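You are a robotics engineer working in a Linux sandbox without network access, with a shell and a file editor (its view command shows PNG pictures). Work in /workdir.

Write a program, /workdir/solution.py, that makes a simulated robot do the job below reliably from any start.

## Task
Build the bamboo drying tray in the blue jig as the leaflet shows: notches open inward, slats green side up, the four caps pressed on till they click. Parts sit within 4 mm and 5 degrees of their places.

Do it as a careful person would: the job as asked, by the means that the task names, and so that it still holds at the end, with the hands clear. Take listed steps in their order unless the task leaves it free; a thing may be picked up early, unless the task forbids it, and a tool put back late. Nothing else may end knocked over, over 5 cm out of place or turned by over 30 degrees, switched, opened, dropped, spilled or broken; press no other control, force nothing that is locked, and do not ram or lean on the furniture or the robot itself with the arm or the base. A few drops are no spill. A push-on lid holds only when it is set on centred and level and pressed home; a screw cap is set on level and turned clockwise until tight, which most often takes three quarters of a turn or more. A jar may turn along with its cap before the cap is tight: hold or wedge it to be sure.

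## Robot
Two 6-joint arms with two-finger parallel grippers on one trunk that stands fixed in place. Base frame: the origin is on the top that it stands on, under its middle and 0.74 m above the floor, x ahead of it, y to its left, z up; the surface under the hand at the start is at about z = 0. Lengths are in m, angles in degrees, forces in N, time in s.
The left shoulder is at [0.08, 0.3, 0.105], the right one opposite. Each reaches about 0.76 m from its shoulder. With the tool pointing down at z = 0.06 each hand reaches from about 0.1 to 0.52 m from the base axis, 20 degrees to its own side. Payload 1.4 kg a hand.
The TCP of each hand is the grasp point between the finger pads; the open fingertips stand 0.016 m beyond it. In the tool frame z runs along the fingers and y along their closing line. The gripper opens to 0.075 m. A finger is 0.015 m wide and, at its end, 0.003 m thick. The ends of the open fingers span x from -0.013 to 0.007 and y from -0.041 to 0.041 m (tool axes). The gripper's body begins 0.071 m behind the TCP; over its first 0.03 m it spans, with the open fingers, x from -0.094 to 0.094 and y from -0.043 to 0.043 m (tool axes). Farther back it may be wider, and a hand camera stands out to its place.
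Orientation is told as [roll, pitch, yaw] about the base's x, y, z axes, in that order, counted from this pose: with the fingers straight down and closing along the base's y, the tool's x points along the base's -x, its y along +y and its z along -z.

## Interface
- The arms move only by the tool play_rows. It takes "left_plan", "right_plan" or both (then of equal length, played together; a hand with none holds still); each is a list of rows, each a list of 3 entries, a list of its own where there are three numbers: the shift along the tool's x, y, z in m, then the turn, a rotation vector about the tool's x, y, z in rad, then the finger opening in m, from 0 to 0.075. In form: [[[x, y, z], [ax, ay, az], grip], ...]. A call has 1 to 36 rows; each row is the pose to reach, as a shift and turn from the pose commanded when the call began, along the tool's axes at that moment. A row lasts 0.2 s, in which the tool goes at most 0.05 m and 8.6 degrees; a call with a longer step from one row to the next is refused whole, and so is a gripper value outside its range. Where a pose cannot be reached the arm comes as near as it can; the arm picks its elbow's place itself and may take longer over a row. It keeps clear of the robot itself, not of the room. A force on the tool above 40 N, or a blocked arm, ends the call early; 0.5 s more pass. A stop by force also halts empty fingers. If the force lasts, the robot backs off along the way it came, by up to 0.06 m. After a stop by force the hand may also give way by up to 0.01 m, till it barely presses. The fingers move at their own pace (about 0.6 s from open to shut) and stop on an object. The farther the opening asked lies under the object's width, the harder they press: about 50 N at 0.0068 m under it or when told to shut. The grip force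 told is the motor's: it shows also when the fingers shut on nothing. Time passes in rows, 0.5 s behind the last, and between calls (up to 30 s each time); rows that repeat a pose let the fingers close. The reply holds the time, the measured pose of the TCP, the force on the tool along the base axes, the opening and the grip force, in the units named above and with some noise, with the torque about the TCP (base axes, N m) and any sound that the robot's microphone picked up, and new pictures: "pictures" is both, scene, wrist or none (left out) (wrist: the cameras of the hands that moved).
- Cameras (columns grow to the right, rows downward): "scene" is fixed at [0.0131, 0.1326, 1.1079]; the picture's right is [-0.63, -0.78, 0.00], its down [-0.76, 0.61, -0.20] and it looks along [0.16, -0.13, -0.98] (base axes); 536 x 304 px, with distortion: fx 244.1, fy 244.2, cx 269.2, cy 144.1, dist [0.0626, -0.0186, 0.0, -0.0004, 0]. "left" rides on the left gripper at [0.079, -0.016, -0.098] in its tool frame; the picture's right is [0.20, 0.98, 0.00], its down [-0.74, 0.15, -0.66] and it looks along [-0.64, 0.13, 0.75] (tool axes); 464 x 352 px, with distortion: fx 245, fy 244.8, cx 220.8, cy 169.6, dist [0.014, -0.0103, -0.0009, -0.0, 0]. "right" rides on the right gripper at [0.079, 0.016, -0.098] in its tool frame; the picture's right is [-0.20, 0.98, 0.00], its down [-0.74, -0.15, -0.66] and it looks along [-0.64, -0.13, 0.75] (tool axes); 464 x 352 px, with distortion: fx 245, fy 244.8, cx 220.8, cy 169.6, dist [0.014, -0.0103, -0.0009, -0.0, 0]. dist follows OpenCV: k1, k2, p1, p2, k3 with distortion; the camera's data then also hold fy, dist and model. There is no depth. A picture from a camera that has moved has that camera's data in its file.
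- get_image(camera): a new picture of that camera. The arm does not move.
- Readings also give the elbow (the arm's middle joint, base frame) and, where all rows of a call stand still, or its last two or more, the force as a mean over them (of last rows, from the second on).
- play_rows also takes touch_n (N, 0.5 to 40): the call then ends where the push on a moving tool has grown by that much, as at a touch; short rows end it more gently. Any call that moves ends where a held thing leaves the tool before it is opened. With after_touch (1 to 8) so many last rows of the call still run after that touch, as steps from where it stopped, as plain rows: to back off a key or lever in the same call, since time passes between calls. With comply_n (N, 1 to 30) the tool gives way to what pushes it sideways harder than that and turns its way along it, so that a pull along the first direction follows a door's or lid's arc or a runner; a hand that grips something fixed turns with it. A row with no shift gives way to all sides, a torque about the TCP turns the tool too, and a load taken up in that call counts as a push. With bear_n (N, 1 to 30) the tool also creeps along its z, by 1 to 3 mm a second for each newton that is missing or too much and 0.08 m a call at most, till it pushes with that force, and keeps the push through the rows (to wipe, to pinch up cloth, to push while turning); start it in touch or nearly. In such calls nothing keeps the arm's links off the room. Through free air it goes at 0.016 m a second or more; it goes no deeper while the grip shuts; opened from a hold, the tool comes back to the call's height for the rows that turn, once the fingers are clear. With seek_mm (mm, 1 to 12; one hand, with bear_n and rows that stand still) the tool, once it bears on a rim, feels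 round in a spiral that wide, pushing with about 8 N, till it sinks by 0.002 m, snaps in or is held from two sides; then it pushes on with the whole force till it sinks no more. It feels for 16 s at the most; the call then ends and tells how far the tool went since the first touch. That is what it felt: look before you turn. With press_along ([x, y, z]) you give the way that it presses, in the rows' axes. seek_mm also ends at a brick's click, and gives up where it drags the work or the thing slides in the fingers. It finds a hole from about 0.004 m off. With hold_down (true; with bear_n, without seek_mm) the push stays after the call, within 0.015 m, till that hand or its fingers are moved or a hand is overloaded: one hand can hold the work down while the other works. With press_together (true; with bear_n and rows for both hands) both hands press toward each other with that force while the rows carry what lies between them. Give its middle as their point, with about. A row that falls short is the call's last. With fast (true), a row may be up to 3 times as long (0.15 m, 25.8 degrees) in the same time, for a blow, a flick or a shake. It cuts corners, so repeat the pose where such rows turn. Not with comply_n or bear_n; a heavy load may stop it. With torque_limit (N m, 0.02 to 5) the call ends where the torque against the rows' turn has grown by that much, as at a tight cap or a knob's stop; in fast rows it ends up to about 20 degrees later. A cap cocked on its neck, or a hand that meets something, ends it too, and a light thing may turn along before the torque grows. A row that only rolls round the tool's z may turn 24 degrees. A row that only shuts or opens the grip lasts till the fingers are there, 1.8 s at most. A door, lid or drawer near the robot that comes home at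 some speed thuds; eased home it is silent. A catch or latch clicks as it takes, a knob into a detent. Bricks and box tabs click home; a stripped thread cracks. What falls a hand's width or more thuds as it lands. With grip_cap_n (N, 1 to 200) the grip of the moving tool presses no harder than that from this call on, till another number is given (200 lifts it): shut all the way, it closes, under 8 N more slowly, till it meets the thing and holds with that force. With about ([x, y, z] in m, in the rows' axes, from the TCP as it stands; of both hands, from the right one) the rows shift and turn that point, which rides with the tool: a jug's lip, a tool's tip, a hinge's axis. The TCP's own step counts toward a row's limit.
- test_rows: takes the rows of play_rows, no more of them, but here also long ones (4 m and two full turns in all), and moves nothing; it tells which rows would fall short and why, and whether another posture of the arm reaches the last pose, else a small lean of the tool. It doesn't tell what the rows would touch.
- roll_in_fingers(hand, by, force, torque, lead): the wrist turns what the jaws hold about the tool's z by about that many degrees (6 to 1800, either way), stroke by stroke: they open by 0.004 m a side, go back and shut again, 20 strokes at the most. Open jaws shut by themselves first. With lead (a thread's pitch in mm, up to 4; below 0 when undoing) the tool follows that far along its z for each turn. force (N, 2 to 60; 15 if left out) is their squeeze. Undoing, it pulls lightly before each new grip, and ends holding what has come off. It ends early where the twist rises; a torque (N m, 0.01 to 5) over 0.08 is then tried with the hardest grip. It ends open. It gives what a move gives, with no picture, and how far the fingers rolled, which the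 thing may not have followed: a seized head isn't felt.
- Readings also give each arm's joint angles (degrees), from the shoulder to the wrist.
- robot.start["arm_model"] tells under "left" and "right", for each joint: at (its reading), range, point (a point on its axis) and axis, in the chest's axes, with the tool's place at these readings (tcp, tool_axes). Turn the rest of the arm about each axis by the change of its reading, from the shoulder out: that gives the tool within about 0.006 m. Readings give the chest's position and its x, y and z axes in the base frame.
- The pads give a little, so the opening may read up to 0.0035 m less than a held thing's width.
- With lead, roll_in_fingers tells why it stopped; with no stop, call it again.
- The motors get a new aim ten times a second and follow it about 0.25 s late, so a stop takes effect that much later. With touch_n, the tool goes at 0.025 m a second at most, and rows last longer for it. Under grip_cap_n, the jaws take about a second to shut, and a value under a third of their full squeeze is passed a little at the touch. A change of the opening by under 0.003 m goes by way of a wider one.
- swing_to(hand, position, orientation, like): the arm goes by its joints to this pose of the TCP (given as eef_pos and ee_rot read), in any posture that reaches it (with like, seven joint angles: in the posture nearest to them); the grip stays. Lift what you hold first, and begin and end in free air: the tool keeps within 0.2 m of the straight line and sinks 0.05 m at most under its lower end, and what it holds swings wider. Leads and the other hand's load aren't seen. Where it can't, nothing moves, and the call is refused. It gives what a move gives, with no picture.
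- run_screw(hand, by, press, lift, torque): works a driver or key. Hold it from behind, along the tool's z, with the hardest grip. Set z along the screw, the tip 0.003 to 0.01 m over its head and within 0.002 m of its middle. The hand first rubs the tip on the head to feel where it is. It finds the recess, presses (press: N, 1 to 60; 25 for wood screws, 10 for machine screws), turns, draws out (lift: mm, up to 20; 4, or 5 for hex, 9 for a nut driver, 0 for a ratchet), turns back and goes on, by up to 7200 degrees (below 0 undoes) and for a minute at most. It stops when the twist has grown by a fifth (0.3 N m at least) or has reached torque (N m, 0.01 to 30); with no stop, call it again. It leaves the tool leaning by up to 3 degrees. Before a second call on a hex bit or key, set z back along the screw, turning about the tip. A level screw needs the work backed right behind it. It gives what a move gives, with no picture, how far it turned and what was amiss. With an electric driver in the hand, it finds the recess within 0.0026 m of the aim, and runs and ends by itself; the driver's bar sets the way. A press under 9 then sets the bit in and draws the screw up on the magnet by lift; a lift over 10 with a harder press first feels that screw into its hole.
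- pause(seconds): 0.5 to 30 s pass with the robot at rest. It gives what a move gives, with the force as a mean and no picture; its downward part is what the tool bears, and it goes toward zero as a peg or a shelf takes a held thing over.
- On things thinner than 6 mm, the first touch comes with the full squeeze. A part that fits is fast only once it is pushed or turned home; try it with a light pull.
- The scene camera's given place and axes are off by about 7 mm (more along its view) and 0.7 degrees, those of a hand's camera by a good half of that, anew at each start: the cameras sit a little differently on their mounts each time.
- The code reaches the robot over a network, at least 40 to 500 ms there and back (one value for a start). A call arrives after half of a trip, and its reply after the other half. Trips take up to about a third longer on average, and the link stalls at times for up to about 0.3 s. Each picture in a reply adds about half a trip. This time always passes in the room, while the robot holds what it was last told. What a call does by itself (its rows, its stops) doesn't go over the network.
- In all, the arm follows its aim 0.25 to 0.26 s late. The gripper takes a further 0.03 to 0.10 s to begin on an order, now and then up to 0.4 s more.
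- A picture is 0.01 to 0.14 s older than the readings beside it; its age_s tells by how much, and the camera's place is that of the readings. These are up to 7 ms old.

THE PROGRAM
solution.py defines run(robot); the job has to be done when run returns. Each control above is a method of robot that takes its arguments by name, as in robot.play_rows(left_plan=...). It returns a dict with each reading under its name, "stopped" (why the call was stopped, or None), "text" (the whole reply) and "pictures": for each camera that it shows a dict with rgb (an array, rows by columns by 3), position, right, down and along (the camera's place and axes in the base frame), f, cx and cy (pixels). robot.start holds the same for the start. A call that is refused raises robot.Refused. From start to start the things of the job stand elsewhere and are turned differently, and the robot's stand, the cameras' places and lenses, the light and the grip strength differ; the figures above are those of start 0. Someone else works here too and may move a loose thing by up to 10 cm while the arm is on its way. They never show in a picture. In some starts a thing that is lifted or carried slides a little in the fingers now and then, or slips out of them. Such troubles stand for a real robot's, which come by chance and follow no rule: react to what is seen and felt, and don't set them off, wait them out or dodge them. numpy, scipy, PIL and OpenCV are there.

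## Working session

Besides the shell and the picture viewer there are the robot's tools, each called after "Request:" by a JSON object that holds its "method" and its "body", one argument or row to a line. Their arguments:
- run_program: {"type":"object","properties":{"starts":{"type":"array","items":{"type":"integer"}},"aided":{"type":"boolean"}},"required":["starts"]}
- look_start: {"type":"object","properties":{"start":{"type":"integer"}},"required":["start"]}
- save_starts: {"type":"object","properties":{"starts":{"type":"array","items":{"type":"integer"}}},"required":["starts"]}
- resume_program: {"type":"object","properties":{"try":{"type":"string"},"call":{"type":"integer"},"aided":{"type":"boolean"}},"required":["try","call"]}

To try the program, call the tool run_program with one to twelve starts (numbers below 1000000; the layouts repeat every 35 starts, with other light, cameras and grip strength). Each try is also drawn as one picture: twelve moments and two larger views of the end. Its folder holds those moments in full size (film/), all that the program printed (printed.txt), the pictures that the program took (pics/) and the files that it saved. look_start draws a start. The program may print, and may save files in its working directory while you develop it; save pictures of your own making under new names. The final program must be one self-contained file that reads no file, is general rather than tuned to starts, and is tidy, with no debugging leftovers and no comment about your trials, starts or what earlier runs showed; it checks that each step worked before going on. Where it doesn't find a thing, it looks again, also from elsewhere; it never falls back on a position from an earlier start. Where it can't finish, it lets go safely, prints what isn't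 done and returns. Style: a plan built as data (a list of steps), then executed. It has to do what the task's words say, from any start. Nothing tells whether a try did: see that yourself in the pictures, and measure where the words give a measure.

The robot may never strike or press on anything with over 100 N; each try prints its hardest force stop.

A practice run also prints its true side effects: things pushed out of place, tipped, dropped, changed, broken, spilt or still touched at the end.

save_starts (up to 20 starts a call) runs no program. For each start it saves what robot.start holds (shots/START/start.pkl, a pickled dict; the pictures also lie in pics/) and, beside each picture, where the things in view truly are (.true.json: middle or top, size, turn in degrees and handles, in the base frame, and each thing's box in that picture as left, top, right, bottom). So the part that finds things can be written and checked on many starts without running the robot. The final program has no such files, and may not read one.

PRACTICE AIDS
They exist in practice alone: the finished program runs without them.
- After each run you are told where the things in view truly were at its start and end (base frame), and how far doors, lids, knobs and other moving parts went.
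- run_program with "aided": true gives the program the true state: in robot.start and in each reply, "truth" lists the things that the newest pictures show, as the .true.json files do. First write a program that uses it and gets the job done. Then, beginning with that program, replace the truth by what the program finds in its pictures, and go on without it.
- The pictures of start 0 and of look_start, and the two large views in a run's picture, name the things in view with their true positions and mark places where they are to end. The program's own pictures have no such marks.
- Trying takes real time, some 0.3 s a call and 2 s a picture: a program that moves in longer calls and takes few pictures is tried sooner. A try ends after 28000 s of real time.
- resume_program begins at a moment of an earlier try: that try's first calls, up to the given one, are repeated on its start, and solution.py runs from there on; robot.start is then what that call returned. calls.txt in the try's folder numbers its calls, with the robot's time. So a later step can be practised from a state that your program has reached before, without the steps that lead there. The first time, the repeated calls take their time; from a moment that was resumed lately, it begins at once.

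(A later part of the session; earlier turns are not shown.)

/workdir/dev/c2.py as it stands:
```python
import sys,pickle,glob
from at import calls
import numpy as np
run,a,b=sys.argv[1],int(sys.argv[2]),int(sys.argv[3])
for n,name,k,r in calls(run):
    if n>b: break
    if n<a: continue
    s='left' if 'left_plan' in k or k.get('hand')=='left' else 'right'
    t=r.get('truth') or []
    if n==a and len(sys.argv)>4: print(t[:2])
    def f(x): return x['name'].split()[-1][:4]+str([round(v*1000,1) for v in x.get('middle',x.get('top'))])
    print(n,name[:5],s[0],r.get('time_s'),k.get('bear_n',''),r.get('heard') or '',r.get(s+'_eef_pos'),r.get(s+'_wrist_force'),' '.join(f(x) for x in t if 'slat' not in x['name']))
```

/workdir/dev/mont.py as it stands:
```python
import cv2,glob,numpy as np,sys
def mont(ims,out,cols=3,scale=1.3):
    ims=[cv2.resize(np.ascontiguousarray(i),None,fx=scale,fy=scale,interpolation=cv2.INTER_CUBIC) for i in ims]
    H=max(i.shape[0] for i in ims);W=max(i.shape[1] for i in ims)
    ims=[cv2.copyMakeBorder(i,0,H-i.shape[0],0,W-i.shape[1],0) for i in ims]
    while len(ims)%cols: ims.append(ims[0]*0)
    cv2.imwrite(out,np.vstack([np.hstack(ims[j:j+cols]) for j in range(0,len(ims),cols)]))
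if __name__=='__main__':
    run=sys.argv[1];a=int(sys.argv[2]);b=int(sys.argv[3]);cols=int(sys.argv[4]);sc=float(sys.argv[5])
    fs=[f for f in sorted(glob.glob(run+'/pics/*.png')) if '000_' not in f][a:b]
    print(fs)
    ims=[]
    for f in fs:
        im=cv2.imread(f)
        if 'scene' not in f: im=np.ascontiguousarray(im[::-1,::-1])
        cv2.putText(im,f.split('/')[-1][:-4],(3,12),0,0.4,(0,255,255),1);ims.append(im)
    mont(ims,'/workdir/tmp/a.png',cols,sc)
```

```bash
cd /workdir/dev; sed -i "s/x.get('middle',x.get('top'))\])/x['centre']]).replace('.0','').replace(' ','')+('t%d'%x['tilt'] if x['tilt'] else '')/" c2.py; python3 c2.py 017_start38 335 372; echo; python3 c2.py 017_start43 388 409; echo;  python3 c2.py 017_start43 482 501
```

```text
335 play_ r 1563.0   [0.3993, -0.4375, 0.0973] [3.5, -1.0, 0.2] batt[333,-173,40] rail[405,-306,35] stri[405,-306,51] batt[332,-437,40] rail[261,-306,35] stri[261,-305,51] cap[596,-368,10]
336 play_ l 1570.8   [0.4111, -0.2111, 0.0971] [2.6, -3.1, 0.9] batt[333,-173,40] rail[405,-306,35] stri[405,-306,51] batt[332,-437,40] rail[261,-306,35] stri[261,-305,51] cap[596,-368,10]
337 play_ l 1575.8   [0.4091, -0.2161, 0.0744] [-2.0, 3.0, 0.5] batt[333,-173,40] rail[405,-306,35] stri[405,-306,51] batt[332,-437,40] rail[261,-306,35] stri[261,-305,51] cap[596,-368,10]
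338 play_ r 1580.4   [0.4015, -0.4348, 0.0889] [-0.5, 0.9, 0.3] batt[333,-173,40] rail[405,-306,35] stri[405,-306,51] batt[332,-437,40] rail[261,-306,35] stri[261,-305,51] cap[596,-368,10]
339 play_ r 1584.8   [0.4012, -0.4366, 0.0886] [1.5, -0.1, 0.3] batt[333,-173,40] rail[405,-306,35] stri[405,-306,51] batt[332,-437,40] rail[261,-306,35] stri[261,-305,51] cap[596,-368,10]
340 play_ r 1589.3   [0.4017, -0.437, 0.0765] [0.8, -0.6, 1.3] batt[333,-173,40] rail[405,-306,35] stri[405,-306,51] batt[332,-437,40] rail[261,-306,35] stri[261,-305,51] cap[596,-368,10]
341 play_ r 1592.5   [0.4007, -0.4368, 0.0771] [-1.8, 1.0, -0.9] batt[333,-173,40] rail[405,-306,35] stri[405,-306,51] batt[332,-437,40] rail[261,-306,35] stri[261,-305,51] cap[596,-368,10]
342 play_ r 1596.5 7  [0.4017, -0.437, 0.0737] [1.4, -0.9, 8.3] batt[333,-173,40] rail[405,-306,35] stri[405,-306,51] batt[332,-437,39] rail[261,-306,35] stri[261,-305,51] cap[596,-368,10]
343 swing r 1597.7   [0.4016, -0.4368, 0.0747] [-0.4, 0.8, 0.0] batt[333,-173,40] rail[405,-306,35] stri[405,-306,51] batt[332,-437,39] rail[261,-306,35] stri[261,-305,51] cap[596,-368,10]
344 play_ r 1600.8   [0.4007, -0.4363, 0.079] [-0.5, -0.4, 0.1] batt[333,-173,40] rail[405,-306,35] stri[405,-306,51] batt[332,-437,40] rail[261,-306,35] stri[261,-305,51] cap[596,-368,10]
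345 play_ r 1604.7 12  [0.4015, -0.4372, 0.0727] [1.9, 0.4, 13.0] batt[333,-173,40] rail[405,-306,35] stri[405,-306,51] batt[333,-437,39] rail[261,-306,35] stri[261,-305,50] cap[596,-368,10]
346 swing r 1605.8   [0.4015, -0.4371, 0.0745] [1.9, -1.3, 1.3] batt[333,-173,40] rail[405,-306,35] stri[405,-306,51] batt[333,-437,39] rail[261,-306,35] stri[261,-305,51] cap[596,-368,10]
347 play_ r 1609.2   [0.4017, -0.4364, 0.0797] [-1.8, -0.6, 0.7] batt[333,-173,40] rail[405,-306,35] stri[405,-306,51] batt[333,-437,40] rail[261,-306,35] stri[261,-305,51] cap[596,-368,10]
348 play_ r 1613.1 9  [0.402, -0.4372, 0.0734] [2.1, -1.6, 8.3] batt[333,-173,40] rail[405,-306,35] stri[405,-306,51] batt[333,-437,39] rail[261,-306,35] stri[261,-305,51] cap[596,-368,10]
349 swing r 1614.2   [0.4017, -0.4373, 0.0744] [-3.4, 1.4, -0.5] batt[333,-173,40] rail[405,-306,35] stri[405,-306,51] batt[333,-437,40] rail[261,-306,35] stri[261,-305,51] cap[596,-368,10]
350 play_ r 1617.3   [0.4013, -0.4365, 0.0784] [-0.5, 0.2, -0.6] batt[333,-173,40] rail[405,-306,35] stri[405,-306,51] batt[333,-437,40] rail[261,-306,35] stri[261,-305,51] cap[596,-368,10]
351 play_ r 1621.3 16  [0.4016, -0.4377, 0.0724] [0.5, 0.2, 15.6] batt[333,-173,40] rail[405,-306,35] stri[405,-306,51]t1 batt[333,-437,39] rail[261,-306,35] stri[261,-305,50] cap[596,-368,10]
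352 swing r 1622.4   [0.4016, -0.4371, 0.0743] [-1.1, 1.2, 1.3] batt[333,-173,40] rail[405,-306,35] stri[405,-306,51] batt[333,-437,39] rail[261,-306,35] stri[261,-305,51] cap[596,-368,10]
353 play_ r 1626.0   [0.4021, -0.4372, 0.0789] [-0.4, 0.3, 0.0] batt[333,-173,40] rail[405,-306,35] stri[405,-306,51] batt[333,-437,40] rail[261,-306,35] stri[261,-305,51] cap[596,-368,10]
354 play_ r 1629.9 22  [0.4019, -0.4381, 0.0715] [-0.9, 1.0, 19.9] batt[333,-173,40] rail[405,-306,35] stri[405,-306,51]t1 batt[333,-437,39] rail[261,-306,35] stri[261,-306,51] cap[596,-368,10]
355 swing r 1631.1   [0.4012, -0.4381, 0.0739] [0.4, 0.3, 1.2] batt[333,-173,40] rail[405,-306,35] stri[405,-306,51]t1 batt[333,-437,39] rail[261,-306,35] stri[261,-306,51] cap[596,-368,10]
356 play_ r 1632.8   [0.402, -0.4375, 0.0741] [-1.8, 0.9, 0.4] batt[333,-173,40] rail[405,-306,35] stri[405,-306,51] batt[333,-437,40] rail[261,-306,35] stri[261,-306,51] cap[596,-368,10]
357 play_ r 1635.3   [0.4005, -0.437, 0.0952] [0.1, -1.0, -1.5] batt[333,-173,40] rail[405,-306,35] stri[405,-306,51] batt[333,-437,40] rail[261,-306,35] stri[261,-306,51] cap[596,-368,10]
358 play_ l 1643.6   [0.2621, 0.2994, 0.2075] [-0.3, -0.3, -1.3] batt[333,-173,40] rail[405,-306,35] stri[405,-306,51] batt[333,-437,40] rail[261,-306,35] stri[261,-306,51] cap[596,-368,10]
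359 play_ r 1646.1   [0.4006, -0.4375, 0.1139] [-2.4, 0.5, -2.0] batt[333,-173,40] rail[405,-306,35] stri[405,-306,51] batt[333,-437,40] rail[261,-306,35] stri[261,-306,51] cap[596,-368,10]
360 play_ r 1651.1   [0.4014, -0.4376, 0.0954] [-2.0, 1.0, -1.4] batt[333,-173,40] rail[405,-306,35] stri[405,-306,51] batt[333,-437,40] rail[261,-306,35] stri[261,-306,51] cap[596,-368,10]
361 play_ l 1658.9   [0.4111, -0.2137, 0.1054] [-0.4, -1.0, 2.1] batt[333,-173,40] rail[405,-306,35] stri[405,-306,51] batt[333,-437,40] rail[261,-306,35] stri[261,-306,51] cap[596,-368,10]
362 play_ l 1664.0   [0.4112, -0.2175, 0.0745] [1.2, -1.6, -0.1] batt[333,-173,40] rail[405,-306,35] stri[405,-306,51] batt[333,-437,40] rail[261,-306,35] stri[261,-306,51] cap[596,-368,10]
363 play_ r 1668.7   [0.4021, -0.4376, 0.0759] [-2.8, 0.2, -1.1] batt[333,-173,40] rail[405,-306,35] stri[405,-306,51] batt[333,-437,40] rail[261,-306,35] stri[261,-306,51] cap[596,-368,10]
364 play_ r 1671.4   [0.4025, -0.4375, 0.0744] [-2.6, 0.6, -0.6] batt[333,-173,40] rail[405,-306,35] stri[405,-306,51] batt[333,-437,40] rail[261,-306,35] stri[261,-306,51] cap[596,-368,10]
365 play_ r 1673.3   [0.4028, -0.4375, 0.0745] [0.7, -0.2, 0.0] batt[333,-173,40] rail[405,-306,35] stri[405,-306,51] batt[333,-437,40] rail[261,-306,35] stri[261,-306,51] cap[596,-368,10]
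366 get_i r None   None None batt[333,-173,40] rail[405,-306,35] stri[405,-306,51] batt[333,-437,40] rail[261,-306,35] stri[261,-306,51] cap[596,-368,10]
367 play_ r 1677.2   [0.4024, -0.4371, 0.0784] [-2.4, 0.5, -1.6] batt[333,-173,40] rail[405,-306,35] stri[405,-306,51] batt[333,-437,40] rail[261,-306,35] stri[261,-306,51] cap[596,-368,10]
368 play_ r 1681.2 7  [0.4028, -0.4372, 0.073] [1.7, -1.2, 9.6] batt[333,-173,40] rail[405,-306,35] stri[405,-306,51] batt[333,-437,39] rail[261,-306,35] stri[261,-306,51] cap[596,-368,10]
369 swing r 1682.3   [0.403, -0.4363, 0.074] [-4.0, 1.0, -0.7] batt[333,-173,40] rail[405,-306,35] stri[405,-306,51] batt[333,-437,39] rail[261,-306,35] stri[261,-306,51] cap[596,-368,10]
370 play_ r 1685.4   [0.402, -0.4371, 0.0781] [-0.9, 0.6, -0.3] batt[333,-173,40] rail[405,-306,35] stri[405,-306,51] batt[333,-437,40] rail[261,-306,35] stri[261,-306,51] cap[596,-368,10]
371 play_ r 1689.5 12  [0.4025, -0.4377, 0.0723] [2.7, -0.7, 13.1] batt[333,-173,40] rail[405,-306,35] stri[405,-306,51] batt[333,-437,39] rail[261,-306,35] stri[261,-306,50] cap[596,-368,10]
372 swing r 1690.6   [0.4026, -0.4373, 0.0739] [0.1, 0.5, 1.2] batt[333,-173,40] rail[405,-306,35] stri[405,-306,51] batt[333,-437,39] rail[261,-306,35] stri[261,-306,51] cap[596,-368,10]

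388 play_ l 1732.1   [0.2589, -0.1209, 0.0786] [-0.3, -0.2, 0.9] batt[333,-74,40] rail[261,-205,35] stri[261,-205,51] batt[333,-338,40] rail[405,-206,35] stri[405,-205,51] cap[405,-338,65]
389 play_ r 1736.4   [0.2592, -0.3388, 0.0869] [0.2, -0.5, -0.9] batt[333,-74,40] rail[261,-205,35] stri[261,-205,51] batt[333,-338,40] rail[405,-206,35] stri[405,-205,51] cap[405,-338,65]
390 play_ r 1740.5   [0.2583, -0.3394, 0.0862] [-0.1, 0.5, 0.3] batt[333,-74,40] rail[261,-205,35] stri[261,-206,51] batt[333,-338,40] rail[405,-206,35] stri[405,-205,51] cap[405,-338,65]
391 play_ r 1744.8   [0.2585, -0.339, 0.073] [2.6, -0.1, 0.8] batt[333,-74,40] rail[261,-205,35] stri[261,-206,51] batt[333,-338,40] rail[405,-206,35] stri[405,-205,51] cap[405,-338,65]
392 play_ r 1747.7   [0.258, -0.339, 0.0735] [-2.1, -0.1, -1.2] batt[333,-74,40] rail[261,-205,35] stri[261,-206,51] batt[333,-338,40] rail[405,-206,35] stri[405,-205,51] cap[405,-338,65]
393 play_ r 1751.3 7  [0.2589, -0.3394, 0.0711] [1.4, -0.4, 8.7] batt[333,-74,40] rail[261,-205,35] stri[261,-206,50] batt[333,-338,39] rail[405,-206,35] stri[405,-206,51] cap[405,-338,65]
394 swing r 1752.2   [0.2589, -0.3393, 0.0716] [-0.9, 1.0, 0.8] batt[333,-74,40] rail[261,-205,35] stri[261,-206,51] batt[333,-338,39] rail[405,-206,35] stri[405,-206,51] cap[405,-338,65]
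395 play_ r 1755.1   [0.2581, -0.3385, 0.0732] [-1.0, 1.0, -0.8] batt[333,-74,40] rail[261,-205,35] stri[261,-206,51] batt[333,-338,40] rail[405,-206,35] stri[405,-206,51] cap[405,-338,65]
396 play_ r 1758.7 12  [0.2585, -0.3387, 0.0708] [1.6, 0.2, 13.4] batt[333,-74,39] rail[261,-205,35] stri[261,-206,50]t1 batt[333,-338,39] rail[405,-206,35] stri[405,-205,51] cap[405,-338,65]
397 swing r 1759.7   [0.2587, -0.3387, 0.0719] [-0.3, 0.0, -0.1] batt[333,-74,40] rail[261,-205,35] stri[261,-206,51] batt[333,-338,39] rail[405,-206,35] stri[405,-205,51] cap[405,-338,65]
398 play_ r 1762.5   [0.2582, -0.3383, 0.0737] [-0.8, -1.1, -0.6] batt[333,-74,40] rail[261,-205,35] stri[261,-206,51] batt[333,-338,40] rail[405,-206,35] stri[405,-205,51] cap[405,-338,65]
399 play_ r 1766.2 9  [0.2586, -0.3383, 0.0711] [0.6, 0.0, 11.1] batt[333,-74,40] rail[261,-205,35] stri[261,-206,51] batt[333,-338,39] rail[405,-206,35] stri[405,-205,51] cap[405,-338,65]
400 swing r 1767.1   [0.2584, -0.3387, 0.0718] [2.1, -0.3, 1.3] batt[333,-74,40] rail[261,-205,35] stri[261,-206,51] batt[333,-338,40] rail[405,-206,35] stri[405,-205,51] cap[405,-338,65]
401 play_ r 1770.0   [0.2581, -0.3394, 0.0732] [0.1, -0.2, -0.3] batt[333,-74,40] rail[261,-205,35] stri[261,-206,51] batt[333,-338,40] rail[405,-206,35] stri[405,-205,51] cap[405,-338,65]
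402 play_ r 1773.7 16  [0.2583, -0.3388, 0.0704] [-1.2, 0.2, 17.7] batt[333,-74,39] rail[261,-205,35] stri[261,-206,50]t1 batt[333,-338,39] rail[405,-206,35] stri[405,-205,51] cap[405,-338,65]
403 swing r 1774.6   [0.2583, -0.3392, 0.0717] [-0.7, -0.5, 2.6] batt[333,-74,40] rail[261,-205,35] stri[261,-206,51]t1 batt[333,-338,39] rail[405,-206,35] stri[405,-205,51] cap[405,-338,65]
404 play_ r 1777.5   [0.2582, -0.3394, 0.0739] [-0.3, -0.3, 0.1] batt[333,-74,40] rail[261,-205,35] stri[261,-206,51] batt[333,-338,40] rail[405,-206,35] stri[405,-205,51] cap[405,-338,65]
405 play_ r 1781.1 22  [0.2582, -0.3388, 0.0688] [-2.1, -0.3, 22.9] batt[333,-74,39] rail[261,-205,35] stri[261,-206,50]t1 batt[333,-338,39] rail[405,-206,35] stri[405,-205,51] cap[405,-338,65]
406 swing r 1782.0   [0.2584, -0.3395, 0.0713] [-1.5, 0.5, 1.3] batt[333,-74,40] rail[261,-205,35] stri[261,-206,51]t1 batt[333,-338,39] rail[405,-206,35] stri[405,-205,51] cap[405,-338,65]
407 play_ r 1783.5   [0.2588, -0.3395, 0.0713] [1.0, -0.5, 1.3] batt[333,-74,40] rail[261,-205,35] stri[261,-206,51]t3 batt[333,-338,40] rail[405,-206,35] stri[405,-205,51] cap[405,-338,65]
408 play_ r 1785.8   [0.2573, -0.3384, 0.0935] [-1.9, 1.1, -2.6] batt[333,-74,40] rail[261,-205,35] stri[261,-206,51] batt[333,-338,40] rail[405,-206,35] stri[405,-205,51] cap[405,-338,65]
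409 play_ l 1792.4   [0.2621, 0.2969, 0.2087] [1.1, -1.2, 0.4] batt[333,-74,40] rail[261,-205,35] stri[261,-206,51] batt[333,-338,40] rail[405,-206,35] stri[405,-205,51] cap[405,-338,65]

482 play_ r 2023.9   [0.2526, -0.0745, 0.0884] [1.1, 0.3, 0.7] batt[333,-74,40] rail[261,-205,35] stri[261,-206,51] batt[333,-338,40] rail[405,-206,35] stri[405,-205,51] cap[405,-338,65]
483 play_ r 2028.0   [0.2536, -0.0747, 0.0894] [1.9, -0.2, 0.6] batt[333,-74,40] rail[261,-205,35] stri[261,-206,51] batt[333,-338,40] rail[405,-206,35] stri[405,-205,51] cap[405,-338,65]
484 play_ r 2032.3   [0.2535, -0.0736, 0.0752] [1.2, -0.6, -0.5] batt[333,-74,40] rail[261,-205,35] stri[261,-206,51] batt[333,-338,40] rail[405,-206,35] stri[405,-205,51] cap[405,-338,65]
485 play_ r 2035.2   [0.2538, -0.0738, 0.0757] [1.0, 0.6, -0.9] batt[333,-74,40] rail[261,-205,35] stri[261,-206,51] batt[333,-338,40] rail[405,-206,35] stri[405,-205,51] cap[405,-338,65]
486 play_ r 2038.8 7  [0.2544, -0.0723, 0.0722] [1.7, 1.3, 8.9] batt[333,-73,39] rail[261,-205,35] stri[262,-204,65]t8 batt[333,-337,40] rail[405,-206,35] stri[405,-205,51] cap[405,-337,65]
487 swing r 2039.7   [0.2544, -0.0727, 0.0738] [-1.6, -0.4, 1.7] batt[333,-73,39] rail[261,-205,35] stri[262,-205,60]t5 batt[333,-337,40] rail[405,-206,35] stri[405,-205,51] cap[405,-337,65]
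488 play_ r 2043.0   [0.2543, -0.0738, 0.0776] [-1.6, -1.5, -1.6] batt[332,-73,40] rail[261,-205,35] stri[262,-205,60]t5 batt[333,-337,40] rail[405,-206,35] stri[405,-205,51] cap[405,-337,65]
489 play_ r 2046.7 12  [0.2543, -0.0722, 0.0718] [-0.5, -1.8, 13.3] batt[333,-73,39] rail[261,-204,35] stri[262,-203,67]t9 batt[333,-337,40] rail[405,-206,35] stri[405,-205,51] cap[405,-337,65]
490 swing r 2047.6   [0.2546, -0.0725, 0.0732] [-1.3, -0.7, 2.6] batt[333,-73,39] rail[261,-204,35] stri[262,-204,63]t7 batt[333,-337,40] rail[405,-206,35] stri[405,-205,51] cap[405,-337,65]
491 play_ r 2050.9   [0.2538, -0.073, 0.0769] [-1.4, -1.6, -1.1] batt[333,-73,40] rail[261,-204,35] stri[262,-204,60]t5 batt[333,-337,40] rail[405,-206,35] stri[405,-205,51] cap[405,-337,65]
492 play_ r 2054.5 9  [0.2545, -0.0715, 0.0722] [0.2, -0.6, 12.1] batt[333,-73,39] rail[261,-204,35] stri[262,-203,66]t8 batt[333,-337,40] rail[405,-206,35] stri[405,-205,51] cap[405,-337,65]
493 swing r 2055.4   [0.2545, -0.0718, 0.0737] [-0.5, -0.8, 0.2] batt[333,-73,39] rail[261,-204,35] stri[262,-204,59]t5 batt[333,-337,40] rail[405,-206,35] stri[405,-205,51] cap[405,-337,65]
494 play_ r 2058.7   [0.254, -0.0728, 0.0772] [-3.2, -4.4, -2.5] batt[332,-73,40] rail[261,-204,35] stri[261,-205,51] batt[333,-337,40] rail[405,-206,35] stri[405,-205,51] cap[405,-337,65]
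495 play_ r 2062.4 16  [0.2546, -0.0717, 0.0714] [-2.1, -2.1, 16.3] batt[333,-73,39] rail[261,-204,35] stri[261,-203,67]t9 batt[333,-337,40] rail[405,-206,35] stri[405,-205,51] cap[405,-337,65]
496 swing r 2063.3   [0.2547, -0.0721, 0.0731] [-1.3, -0.4, 2.2] batt[333,-73,39] rail[261,-204,35] stri[262,-204,64]t7 batt[333,-337,40] rail[405,-206,35] stri[405,-205,51] cap[405,-337,65]
497 play_ r 2066.6   [0.2543, -0.073, 0.0772] [-1.4, -1.5, -1.7] batt[333,-73,40] rail[261,-205,35] stri[261,-205,51] batt[333,-337,40] rail[405,-206,35] stri[405,-205,51] cap[405,-337,65]
498 play_ r 2070.3 22  [0.2542, -0.0703, 0.07] [-3.8, -4.8, 22.9] batt[333,-72,39]t1 rail[261,-204,35] stri[261,-203,67]t9 batt[333,-337,40] rail[405,-206,35] stri[405,-205,51] cap[405,-337,65]
499 swing r 2071.2   [0.2545, -0.0711, 0.073] [0.0, 0.4, 2.6] batt[333,-73,39] rail[261,-205,35] stri[261,-204,62]t6 batt[333,-337,40] rail[405,-206,35] stri[405,-205,51] cap[405,-337,65]
500 play_ r 2072.7   [0.2541, -0.07, 0.0731] [0.7, 0.7, 3.0] batt[333,-73,39] rail[261,-205,35] stri[260,-204,54]t2 batt[333,-337,40] rail[405,-206,35] stri[405,-205,51] cap[405,-337,65]
501 play_ r 2075.2   [0.2538, -0.0702, 0.0955] [1.0, 0.9, 0.6] batt[333,-73,40] rail[261,-205,35] stri[260,-204,51] batt[333,-337,40] rail[405,-206,35] stri[405,-205,51] cap[405,-337,65]
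```

```bash
cd /workdir; cat dev/pics.py; grep -n "width" runs/017_start38/log.txt | tail -12 | cut -c1-60; ls runs/017_start38 | head -40; ls runs/017_start38/pics | head -3; ls tmp/*.png | head -40
```

```text
"""pics.py RUN cols scale x0 y0 x1 y1 call... : wrist pictures (upright) of these calls (a-b ranges allowed)"""
import sys,numpy as np,cv2
from mont import mont
from at import calls
run=sys.argv[1];cols=int(sys.argv[2]);sc=float(sys.argv[3]);x0,y0,x1,y1=map(int,sys.argv[4:8]);want=set();ims=[]
for a in sys.argv[8:]:
    a=a.split('-');want|=set(range(int(a[0]),int(a[-1])+1))
for n,name,k,r in calls(run):
    if n>max(want): break
    if n in want:
        for c,p in (r.get('pictures') or {}).items():
            im=np.asarray(p['rgb'])[:,:,::-1]
            if c!='scene': im=im[::-1,::-1][y0:y1,x0:x1]
            im=cv2.resize(np.ascontiguousarray(im),None,fx=sc,fy=sc,interpolation=cv2.INTER_CUBIC)
            cv2.putText(im,f'{n} {c}',(3,14),0,0.5,(0,255,255),1);ims.append(im)
mont(ims,'/workdir/tmp/a.png',cols,1)
1048: 391   1758  2586|   width 0.0164
1124: 426   1895  2784|   width 0.0165
1164: 440   1949  2872|   width 0.0166
1194: 451   1996  2926|   width 0.0165
1277: 476   2115  3085|   width 0.0169
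1306: 486   2153  3137|   width 0.0169
1346: 507   2249  3257|   width 0.0165
1390: 526   2341  3366|   width 0.0167
1446: 545   2439  3476|   width 0.0164
1485: 565   2531  3590|   width 0.0167
1553: 591   2611  3769|   width 0.0163
1600: 613   2672  3933|   width 0.0168
calls.txt
ckpt_00_call0_t0.0.pkl
ckpt_01_call29_t156.5.pkl
ckpt_02_call45_t240.7.pkl
ckpt_03_call75_t373.3.pkl
ckpt_04_call78_t386.2.pkl
ckpt_05_call94_t456.5.pkl
ckpt_06_call111_t533.7.pkl
ckpt_07_call114_t553.4.pkl
ckpt_08_call127_t609.8.pkl
ckpt_09_call140_t667.0.pkl
ckpt_10_call155_t731.2.pkl
ckpt_11_call170_t794.1.pkl
ckpt_12_call183_t851.7.pkl
ckpt_13_call197_t913.0.pkl
ckpt_14_call223_t1025.5.pkl
ckpt_15_call247_t1123.1.pkl
ckpt_16_call283_t1306.2.pkl
ckpt_17_call293_t1369.1.pkl
ckpt_18_call310_t1454.8.pkl
ckpt_19_call325_t1520.5.pkl
ckpt_20_call328_t1535.9.pkl
ckpt_21_call410_t1812.7.pkl
ckpt_22_call436_t1927.5.pkl
ckpt_23_call461_t2027.1.pkl
core_used.py
film
film.png
log.pkl
log.txt
log0088.pkl
log0189.pkl
log0292.pkl
log0415.pkl
log0509.pkl
log0615.pkl
pics
printed.txt
solution.py
000_left.json
000_left.png
000_right.json
tmp/a.png
tmp/a015.png
tmp/a016.png
tmp/b.png
tmp/ch_012_start11.png
tmp/ch_012_start2.png
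tmp/ch_012_start20.png
tmp/ch_012_start7.png
tmp/lay0.png
tmp/lay1.png
tmp/lay2.png
tmp/m0.png
tmp/m12.png
tmp/m18.png
tmp/m30.png
tmp/m6.png
tmp/p1.png
```

```bash
cd /workdir/dev; grep -n "width" ../runs/017_start62/log.txt | tail -4 | cut -c1-60; grep -E "fit the cap.*: fit|down 0.5|bear" ../runs/017_start62/log.txt | cut -c1-150; python3 pics.py 017_start38 4 2.5 150 90 310 250 330 333 339 338 424 427 430 431 450 452 455 456 564 567 569 570
```

```text
1006: 382   1752  2247|   width 0.0169
1057: 400   1828  2411|   width 0.0168
1100: 417   1894  2532|   width 0.0168
1140: 432   1953  2621|   width 0.0166
 377   1724  2221| fit the cap at x = +0.072, y = -0.132 of the jig: fit right cost 0.0 form 0 tilt 10 at -0.001 opening 0.031 from [ 0.175 -0.116  0.
 389   1779  2309|   down 0.5 [[2.6, 2.2, 12.1], [2.6, 2.2, 12.1]]
 393   1797  2369|   down 0.5 [[0.1, -0.0, 1.5], [0.1, -0.0, 1.5]]
 396   1807  2391| fit the cap at x = -0.072, y = -0.132 of the jig: fit right cost 0.0 form 0 tilt 10 at 0.000 opening 0.031 from [ 0.131 -0.279  0. 
 407   1857  2476|   down 0.5 [[0.3, 0.4, 2.7], [0.3, 0.4, 2.7]]
 410   1865  2498|   bear 7 [-0.1 -0.   1.9] lean [-0.3 -0.1] [ -71.8 -132.9   76.1] True
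 413   1874  2515| fit the cap at x = +0.072, y = +0.132 of the jig: fit right cost 2.7 form 0 tilt 28 at -0.004 opening 0.031 from [ 0.242 -0.286  0.
 425   1926  2592|   down 0.5 [[0.3, -0.0, 1.0], [0.3, -0.0, 1.0]]
 427   1932  2601| fit the cap at x = -0.072, y = +0.132 of the jig: fit right cost 1.7 form 0 tilt 28 at -0.004 opening 0.031 from [ 0.258 -0.158  0.
 437   1974  2653|   down 0.5 [[-0.4, 0.1, 1.7], [-0.4, 0.1, 1.7]]
```

View /workdir/tmp/a.png

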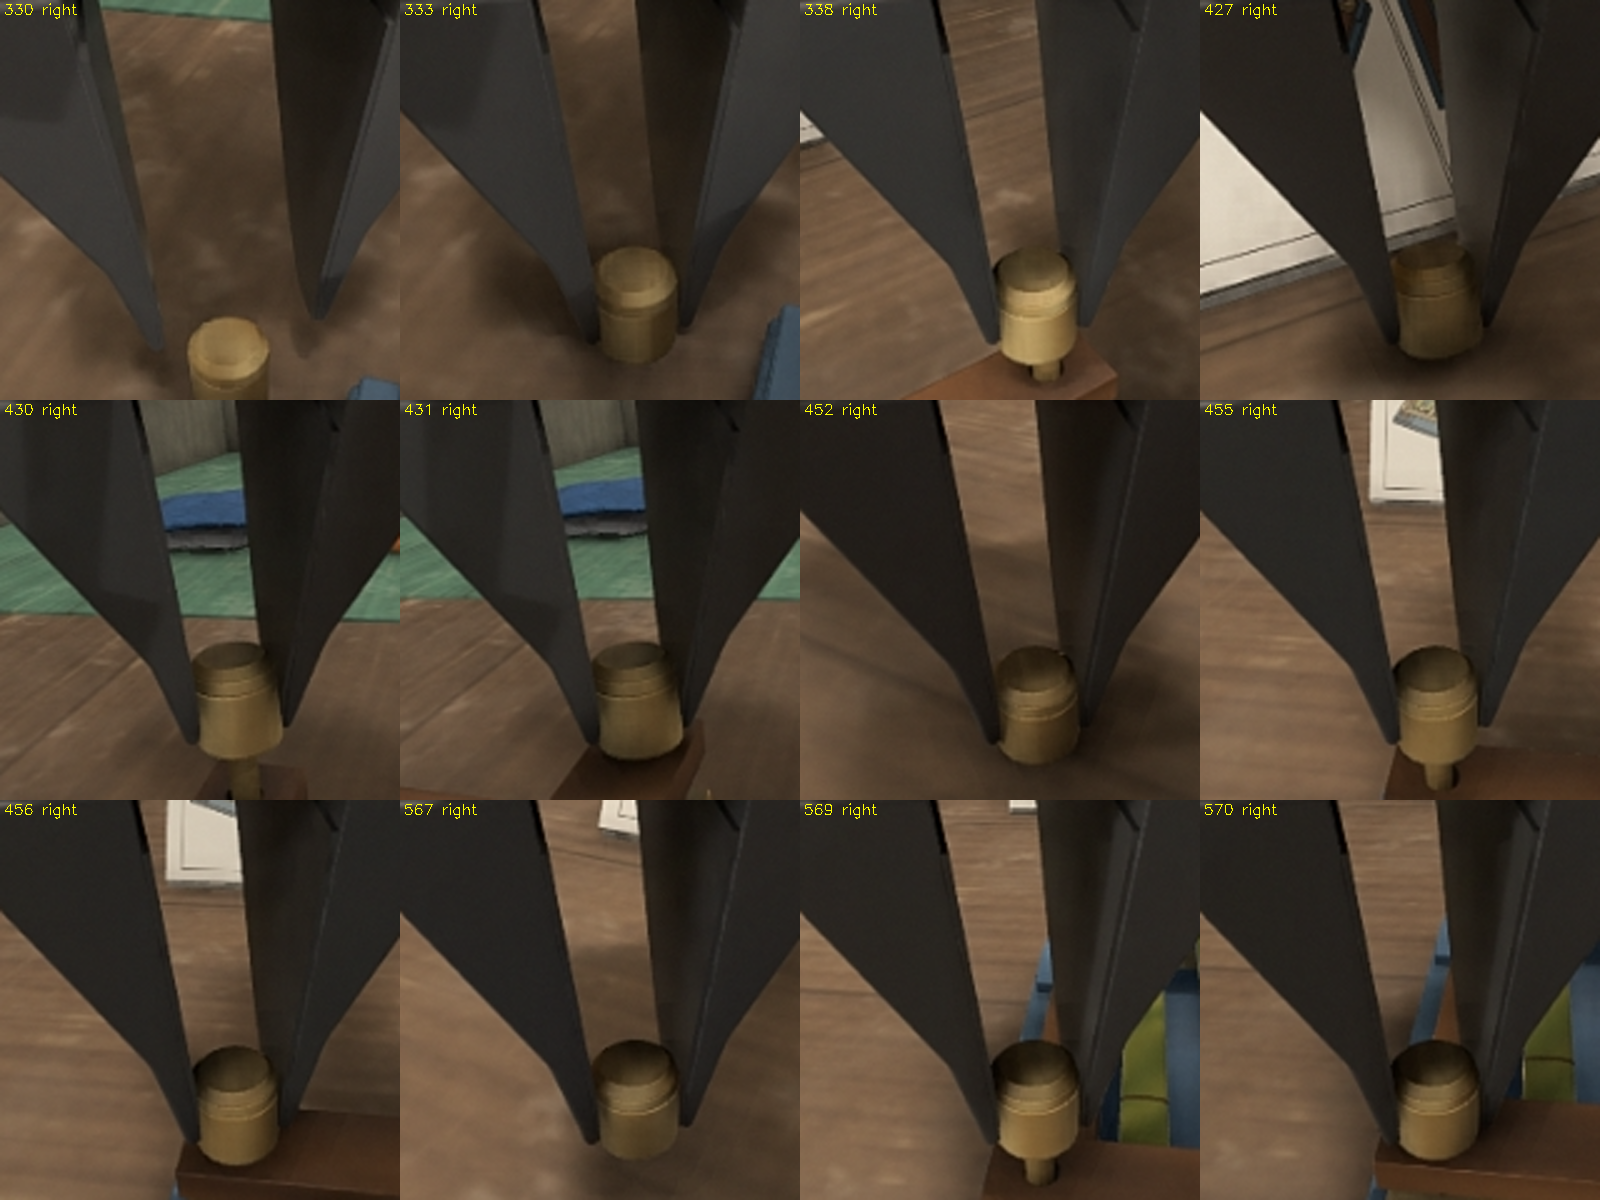

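```bash
cd /workdir; cat src/e_chart.py; head -30 runs/017_start40/log.txt | cut -c1-200; cd dev; python3 pics.py 017_start40 3 1.2 0 0 464 352 0-9
```

```text
# ---------------------------------------------------------------- the table seen from above

CELL, CHART_HEIGHT = 2 * MM, 0.011
CORNER, CELLS = np.array([-0.46, -0.64]), (480, 720)
GRID = np.dstack([*(np.indices(CELLS) * CELL + CORNER[:, None, None]), np.full(CELLS, CHART_HEIGHT)])


def cells_of(points):
    index = np.rint((points[..., :2] - CORNER) / CELL).astype(int)
    return index[..., 0].clip(0, CELLS[0] - 1), index[..., 1].clip(0, CELLS[1] - 1)


def cover(image, points, value):
    """Fills the outline of these points, as seen from above."""
    corners = np.rint((points[:, :2] - CORNER)[:, ::-1] / CELL * 16).astype(np.int32)
    cv2.fillConvexPoly(image, cv2.convexHull(corners), value, shift=4)


def grown(image, by):
    return cv2.dilate(image, cv2.getStructuringElement(cv2.MORPH_ELLIPSE, (2 * round(by / CELL) + 1,) * 2))


def sharpness(picture, clear, cameras, points):
    """Pixels per millimetre with which a camera at these poses sees table points; zero where it does not."""
    local = (points - cameras[..., None, :3, 3]) @ cameras[..., :3, :3]
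    pixels = picture.pixels(local)
    u, v = np.moveaxis(np.clip(pixels, 0, picture.size - 1).astype(int), -1, 0)
    seen = (local[..., 2] > 0.02) & (pixels > 2).all(-1) & (pixels < picture.size - 3).all(-1) & clear[v, u]
    return seen * picture.focal[0] * MM * cameras[..., None, 2, 3] / (local ** 2).sum(-1), pixels


def past_fingers(picture, bodies):
    """The pixels of a hand's picture that show the room rather than the hand."""
    pixels = np.mgrid[0:picture.size[1]:4, 0:picture.size[0]:4][::-1].reshape(2, -1).T + 1.5
    hand = (picture.cast(bodies, picture.rays(pixels))[3] >= 0) | (pixels[:, 1] > picture.centre[1] + 95)
    hand = cv2.dilate(hand.reshape(-(-picture.size[1] // 4), -1).astype(np.uint8), np.ones((3, 3)))
    return cv2.resize(hand, picture.size, interpolation=cv2.INTER_NEAREST) == 0


def past_robot(picture, arms, own=None):
    """The pixels that the trunk and the arms do not hide; of the camera's own arm, the upper arm counts."""
    hidden = np.zeros(picture.size[::-1], np.uint8)
    for arm in arms:
        tool, points, _ = forward(arm.side, arm.q)
        chain = np.vstack([points[0] * [1, 1, 0], points[1:5], apply(tool, [[-0.03, 0, -0.06], [0.07, 0, -0.1]])])
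        for chain, radius in ((chain[:3], 0.05), (chain[2:] if arm is not own else TRUNK, 0.07), (TRUNK, 0.055)):
            spots = picture.local(apply(arm.base_pose(), np.linspace(chain[:-1], chain[1:], 20).reshape(-1, 3)))
            spots = spots[spots[:, 2] > 0.4 * np.linalg.norm(spots, axis=1)]
            for pixel, depth in zip(picture.pixels(spots), spots[:, 2]):
                cv2.circle(hidden, pixel.astype(int), int(radius * picture.focal[0] / depth), 1, -1)
    return hidden == 0


class Chart:
    """The colours at some height over the table, cell by cell, each from the picture that shows it best."""

    def __init__(self, level=0.0):
        self.colour, self.sharp, self.level = np.zeros((*CELLS, 3), np.float32), np.zeros(CELLS, np.float32), level

    def add(self, picture, clear):
        sharp, pixels = sharpness(picture, clear, picture.pose, GRID.reshape(-1, 3) + self.level * UP)
        sharp = sharp.reshape(CELLS)
        colour = colours(picture.sample(pixels.reshape(*CELLS, 2))) - PAINT[TABLE] - picture.tint
        near = (sharp > 0.15) & (np.abs(GRID[..., :2]) < [0.3, 0.45]).all(-1)
        for width in (0.25, 0.12):
            table = near & (np.abs(colour[..., 1:]).max(-1) < width)
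            if table.sum() > 500:
                colour -= np.median(colour[table], 0)
        table = ((sharp > 0) & (np.abs(colour[..., 1:]).max(-1) < 0.09)).astype(np.float32)
        light, share = (cv2.blur(a, (41, 41)) for a in (table * colour[..., 0], table))
        colour[..., 0] -= light / (share + 0.02)
        better = sharp > np.maximum(self.sharp, 0.1)
        self.colour[better], self.sharp[better] = colour[better], sharp[better]

    def likeness(self, paint):
        """From 0 to 1: how much more a cell looks like this paint than like the table or any other."""
        like = {p: (1 + unlike(self.colour, PAINT[p] - PAINT[TABLE], 0.6 * (p != TABLE)) ** 2 / 3) ** -3
                for p in (TABLE, BLUE, BROWN, WOOD, GREEN)}
        return (like[paint] / (sum(like.values()) + 0.002) * (self.sharp > 0)).astype(np.float32)

    def bare(self):
        """Where there is nothing but table, also close by."""
        plain = (self.sharp > 0) & (np.abs(self.colour + [0.1, 0, 0]) < [0.37, 0.09, 0.14]).all(-1)
        return grown(cv2.medianBlur((~plain).astype(np.uint8), 5), 4 * MM) == 0

    def foreign(self):
        """A guess at the height of the pale things that are no part of the job: steep from their rims inward."""
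        light, red, yellow = np.moveaxis(self.colour, -1, 0)
        pale = (self.sharp > 0) & (light > 0.35) & (yellow < -0.12) & (red > -0.28)
        pale &= (np.abs(GRID[..., :2]) > [0.2, 0.3]).any(-1) & (GRID[..., 0] > -0.2)
        pale = (cv2.blur(pale.astype(np.float32), (9, 9)) > 0.4).astype(np.uint8)
        for outline in cv2.findContours(grown(pale, 0.02), cv2.RETR_EXTERNAL, cv2.CHAIN_APPROX_SIMPLE)[0]:
            cv2.drawContours(pale, [outline], 0, 1, -1)
        depth = cv2.distanceTransform(pale, cv2.DIST_L2, 3) * CELL - 0.02
        return np.where(depth > 0, np.minimum(0.03 + 3 * depth, 0.3), 0).astype(np.float32)

    def find(self, form, known=(), centre=(0, 0), radius=1.0):
        """Places round this point that look like a part of this form, the likeliest first."""
        like, unseen = self.likeness(form.paint), (self.sharp == 0).astype(np.float32)
        for part in known:
            outline, under = apply(part.pose, part.form.corners(3 * MM)), part.pose[2, 3] < self.level or part.kind == "jig"
            if part.form.paint == form.paint or not under:
                cover(like, outline, 0.0)
                cover(unseen, outline, float(under))
        layers = like, like + 0.45 * unseen
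        length, width = np.rint(form.size[:2] / CELL).astype(int)
        best, yaws = np.zeros(CELLS, np.float32), np.zeros(CELLS)
        middle, side = ((centre - CORNER) / CELL)[::-1], int(min(2 * radius / CELL + length, 900))
        for yaw in range(0, 180, 180 if form.round else 30 if length < 20 else 3 if length < 100 else 2):
            M = cv2.getRotationMatrix2D(middle, -yaw, 1)
            M[:, 2] += side / 2 - middle
            score = fill_score(*(cv2.warpAffine(layer, M, (side, side)) for layer in layers), length, width)
            score = cv2.warpAffine(score, M, CELLS[::-1], flags=cv2.INTER_LINEAR | cv2.WARP_INVERSE_MAP)
            yaws[score > best] = yaw * DEG
            best = np.maximum(best, score)
        found = []
        while len(found) < 20 and best.max() > 0.25:
            cell = np.unravel_index(best.argmax(), CELLS)
            found.append(flat(*GRID[cell][:2], yaws[cell]))
            cover(best, apply(found[-1], form.corners() * [1.6, 2, 1]), 0.0)
        return found


def fill_score(like, hopeful, length, width):
    """How well a bar along the rows is filled in all its thirds, and not its surroundings."""
    def around(image, rows, columns, axis, distance):
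        mean = cv2.blur(image, (max(columns, 1) | 1, max(rows, 1) | 1))
        return np.roll(mean, distance, axis), mean, np.roll(mean, -distance, axis)

    thirds = around(hopeful, length // 3 - 1, width - 2, 0, length // 3)
    left, _, right = around(like, length, 3, 1, width // 2 + 4)
    front, _, back = around(like, 5, width - 2, 0, length // 2 + 5)
    inside = np.minimum(np.minimum.reduce(thirds) * 0.5 + sum(thirds) / 6, 2 * cv2.blur(like, (width | 1, length | 1)))
    return inside - 0.4 * (left + right) - 0.35 * (front + back)


   0      0     0| STEP 0 find the parts
  11     39    47| PRINT While trying to find the parts: the left camera does not find the jig
  30    116   122| PRINT While trying to find the parts: the left camera does not find the jig
  32    122   131| PRINT While trying to find the parts: the jig is not to be seen
  43    164   185| PRINT While trying to find the parts: the jig is not to be seen
  47    191   215| PRINT While trying to find the parts: the jig is not to be seen
  58    233   260| PRINT While trying to find the parts: the jig is not to be seen
  62    259   288| PRINT While trying to find the parts: the jig is not to be seen
  73    302   332| PRINT While trying to find the parts: the jig is not to be seen
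  77    329   354| PRINT While trying to find the parts: the jig is not to be seen
  88    371   391| PRINT While trying to find the parts: the jig is not to be seen
  92    398   419| PRINT While trying to find the parts: the jig is not to be seen
 103    439   465| PRINT While trying to find the parts: the jig is not to be seen
 107    465   494| PRINT While trying to find the parts: the jig is not to be seen
 118    507   542| PRINT While trying to find the parts: the jig is not to be seen
 122    534   572| PRINT While trying to find the parts: the jig is not to be seen
 133    576   620| PRINT While trying to find the parts: the jig is not to be seen
 137    603   645| PRINT While trying to find the parts: the jig is not to be seen
 148    645   691| PRINT While trying to find the parts: the jig is not to be seen
 152    672   716| PRINT While trying to find the parts: the jig is not to be seen
 163    714   760| PRINT While trying to find the parts: the jig is not to be seen
 167    740   786| PRINT While trying to find the parts: the jig is not to be seen
 178    781   834| PRINT While trying to find the parts: the jig is not to be seen
 182    807   861| PRINT While trying to find the parts: the jig is not to be seen
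 193    849   908| PRINT While trying to find the parts: the jig is not to be seen
 197    876   936| PRINT While trying to find the parts: the jig is not to be seen
 208    917   983| PRINT While trying to find the parts: the jig is not to be seen
 211    944  1007| PRINT Not done: find the parts
 211    944  1007| PRINT Not done: fit the batten at x = +0.000, y = +0.132 of the jig
 211    944  1007| PRINT Not done: fit the batten at x = +0.000, y = -0.132 of the jig
```

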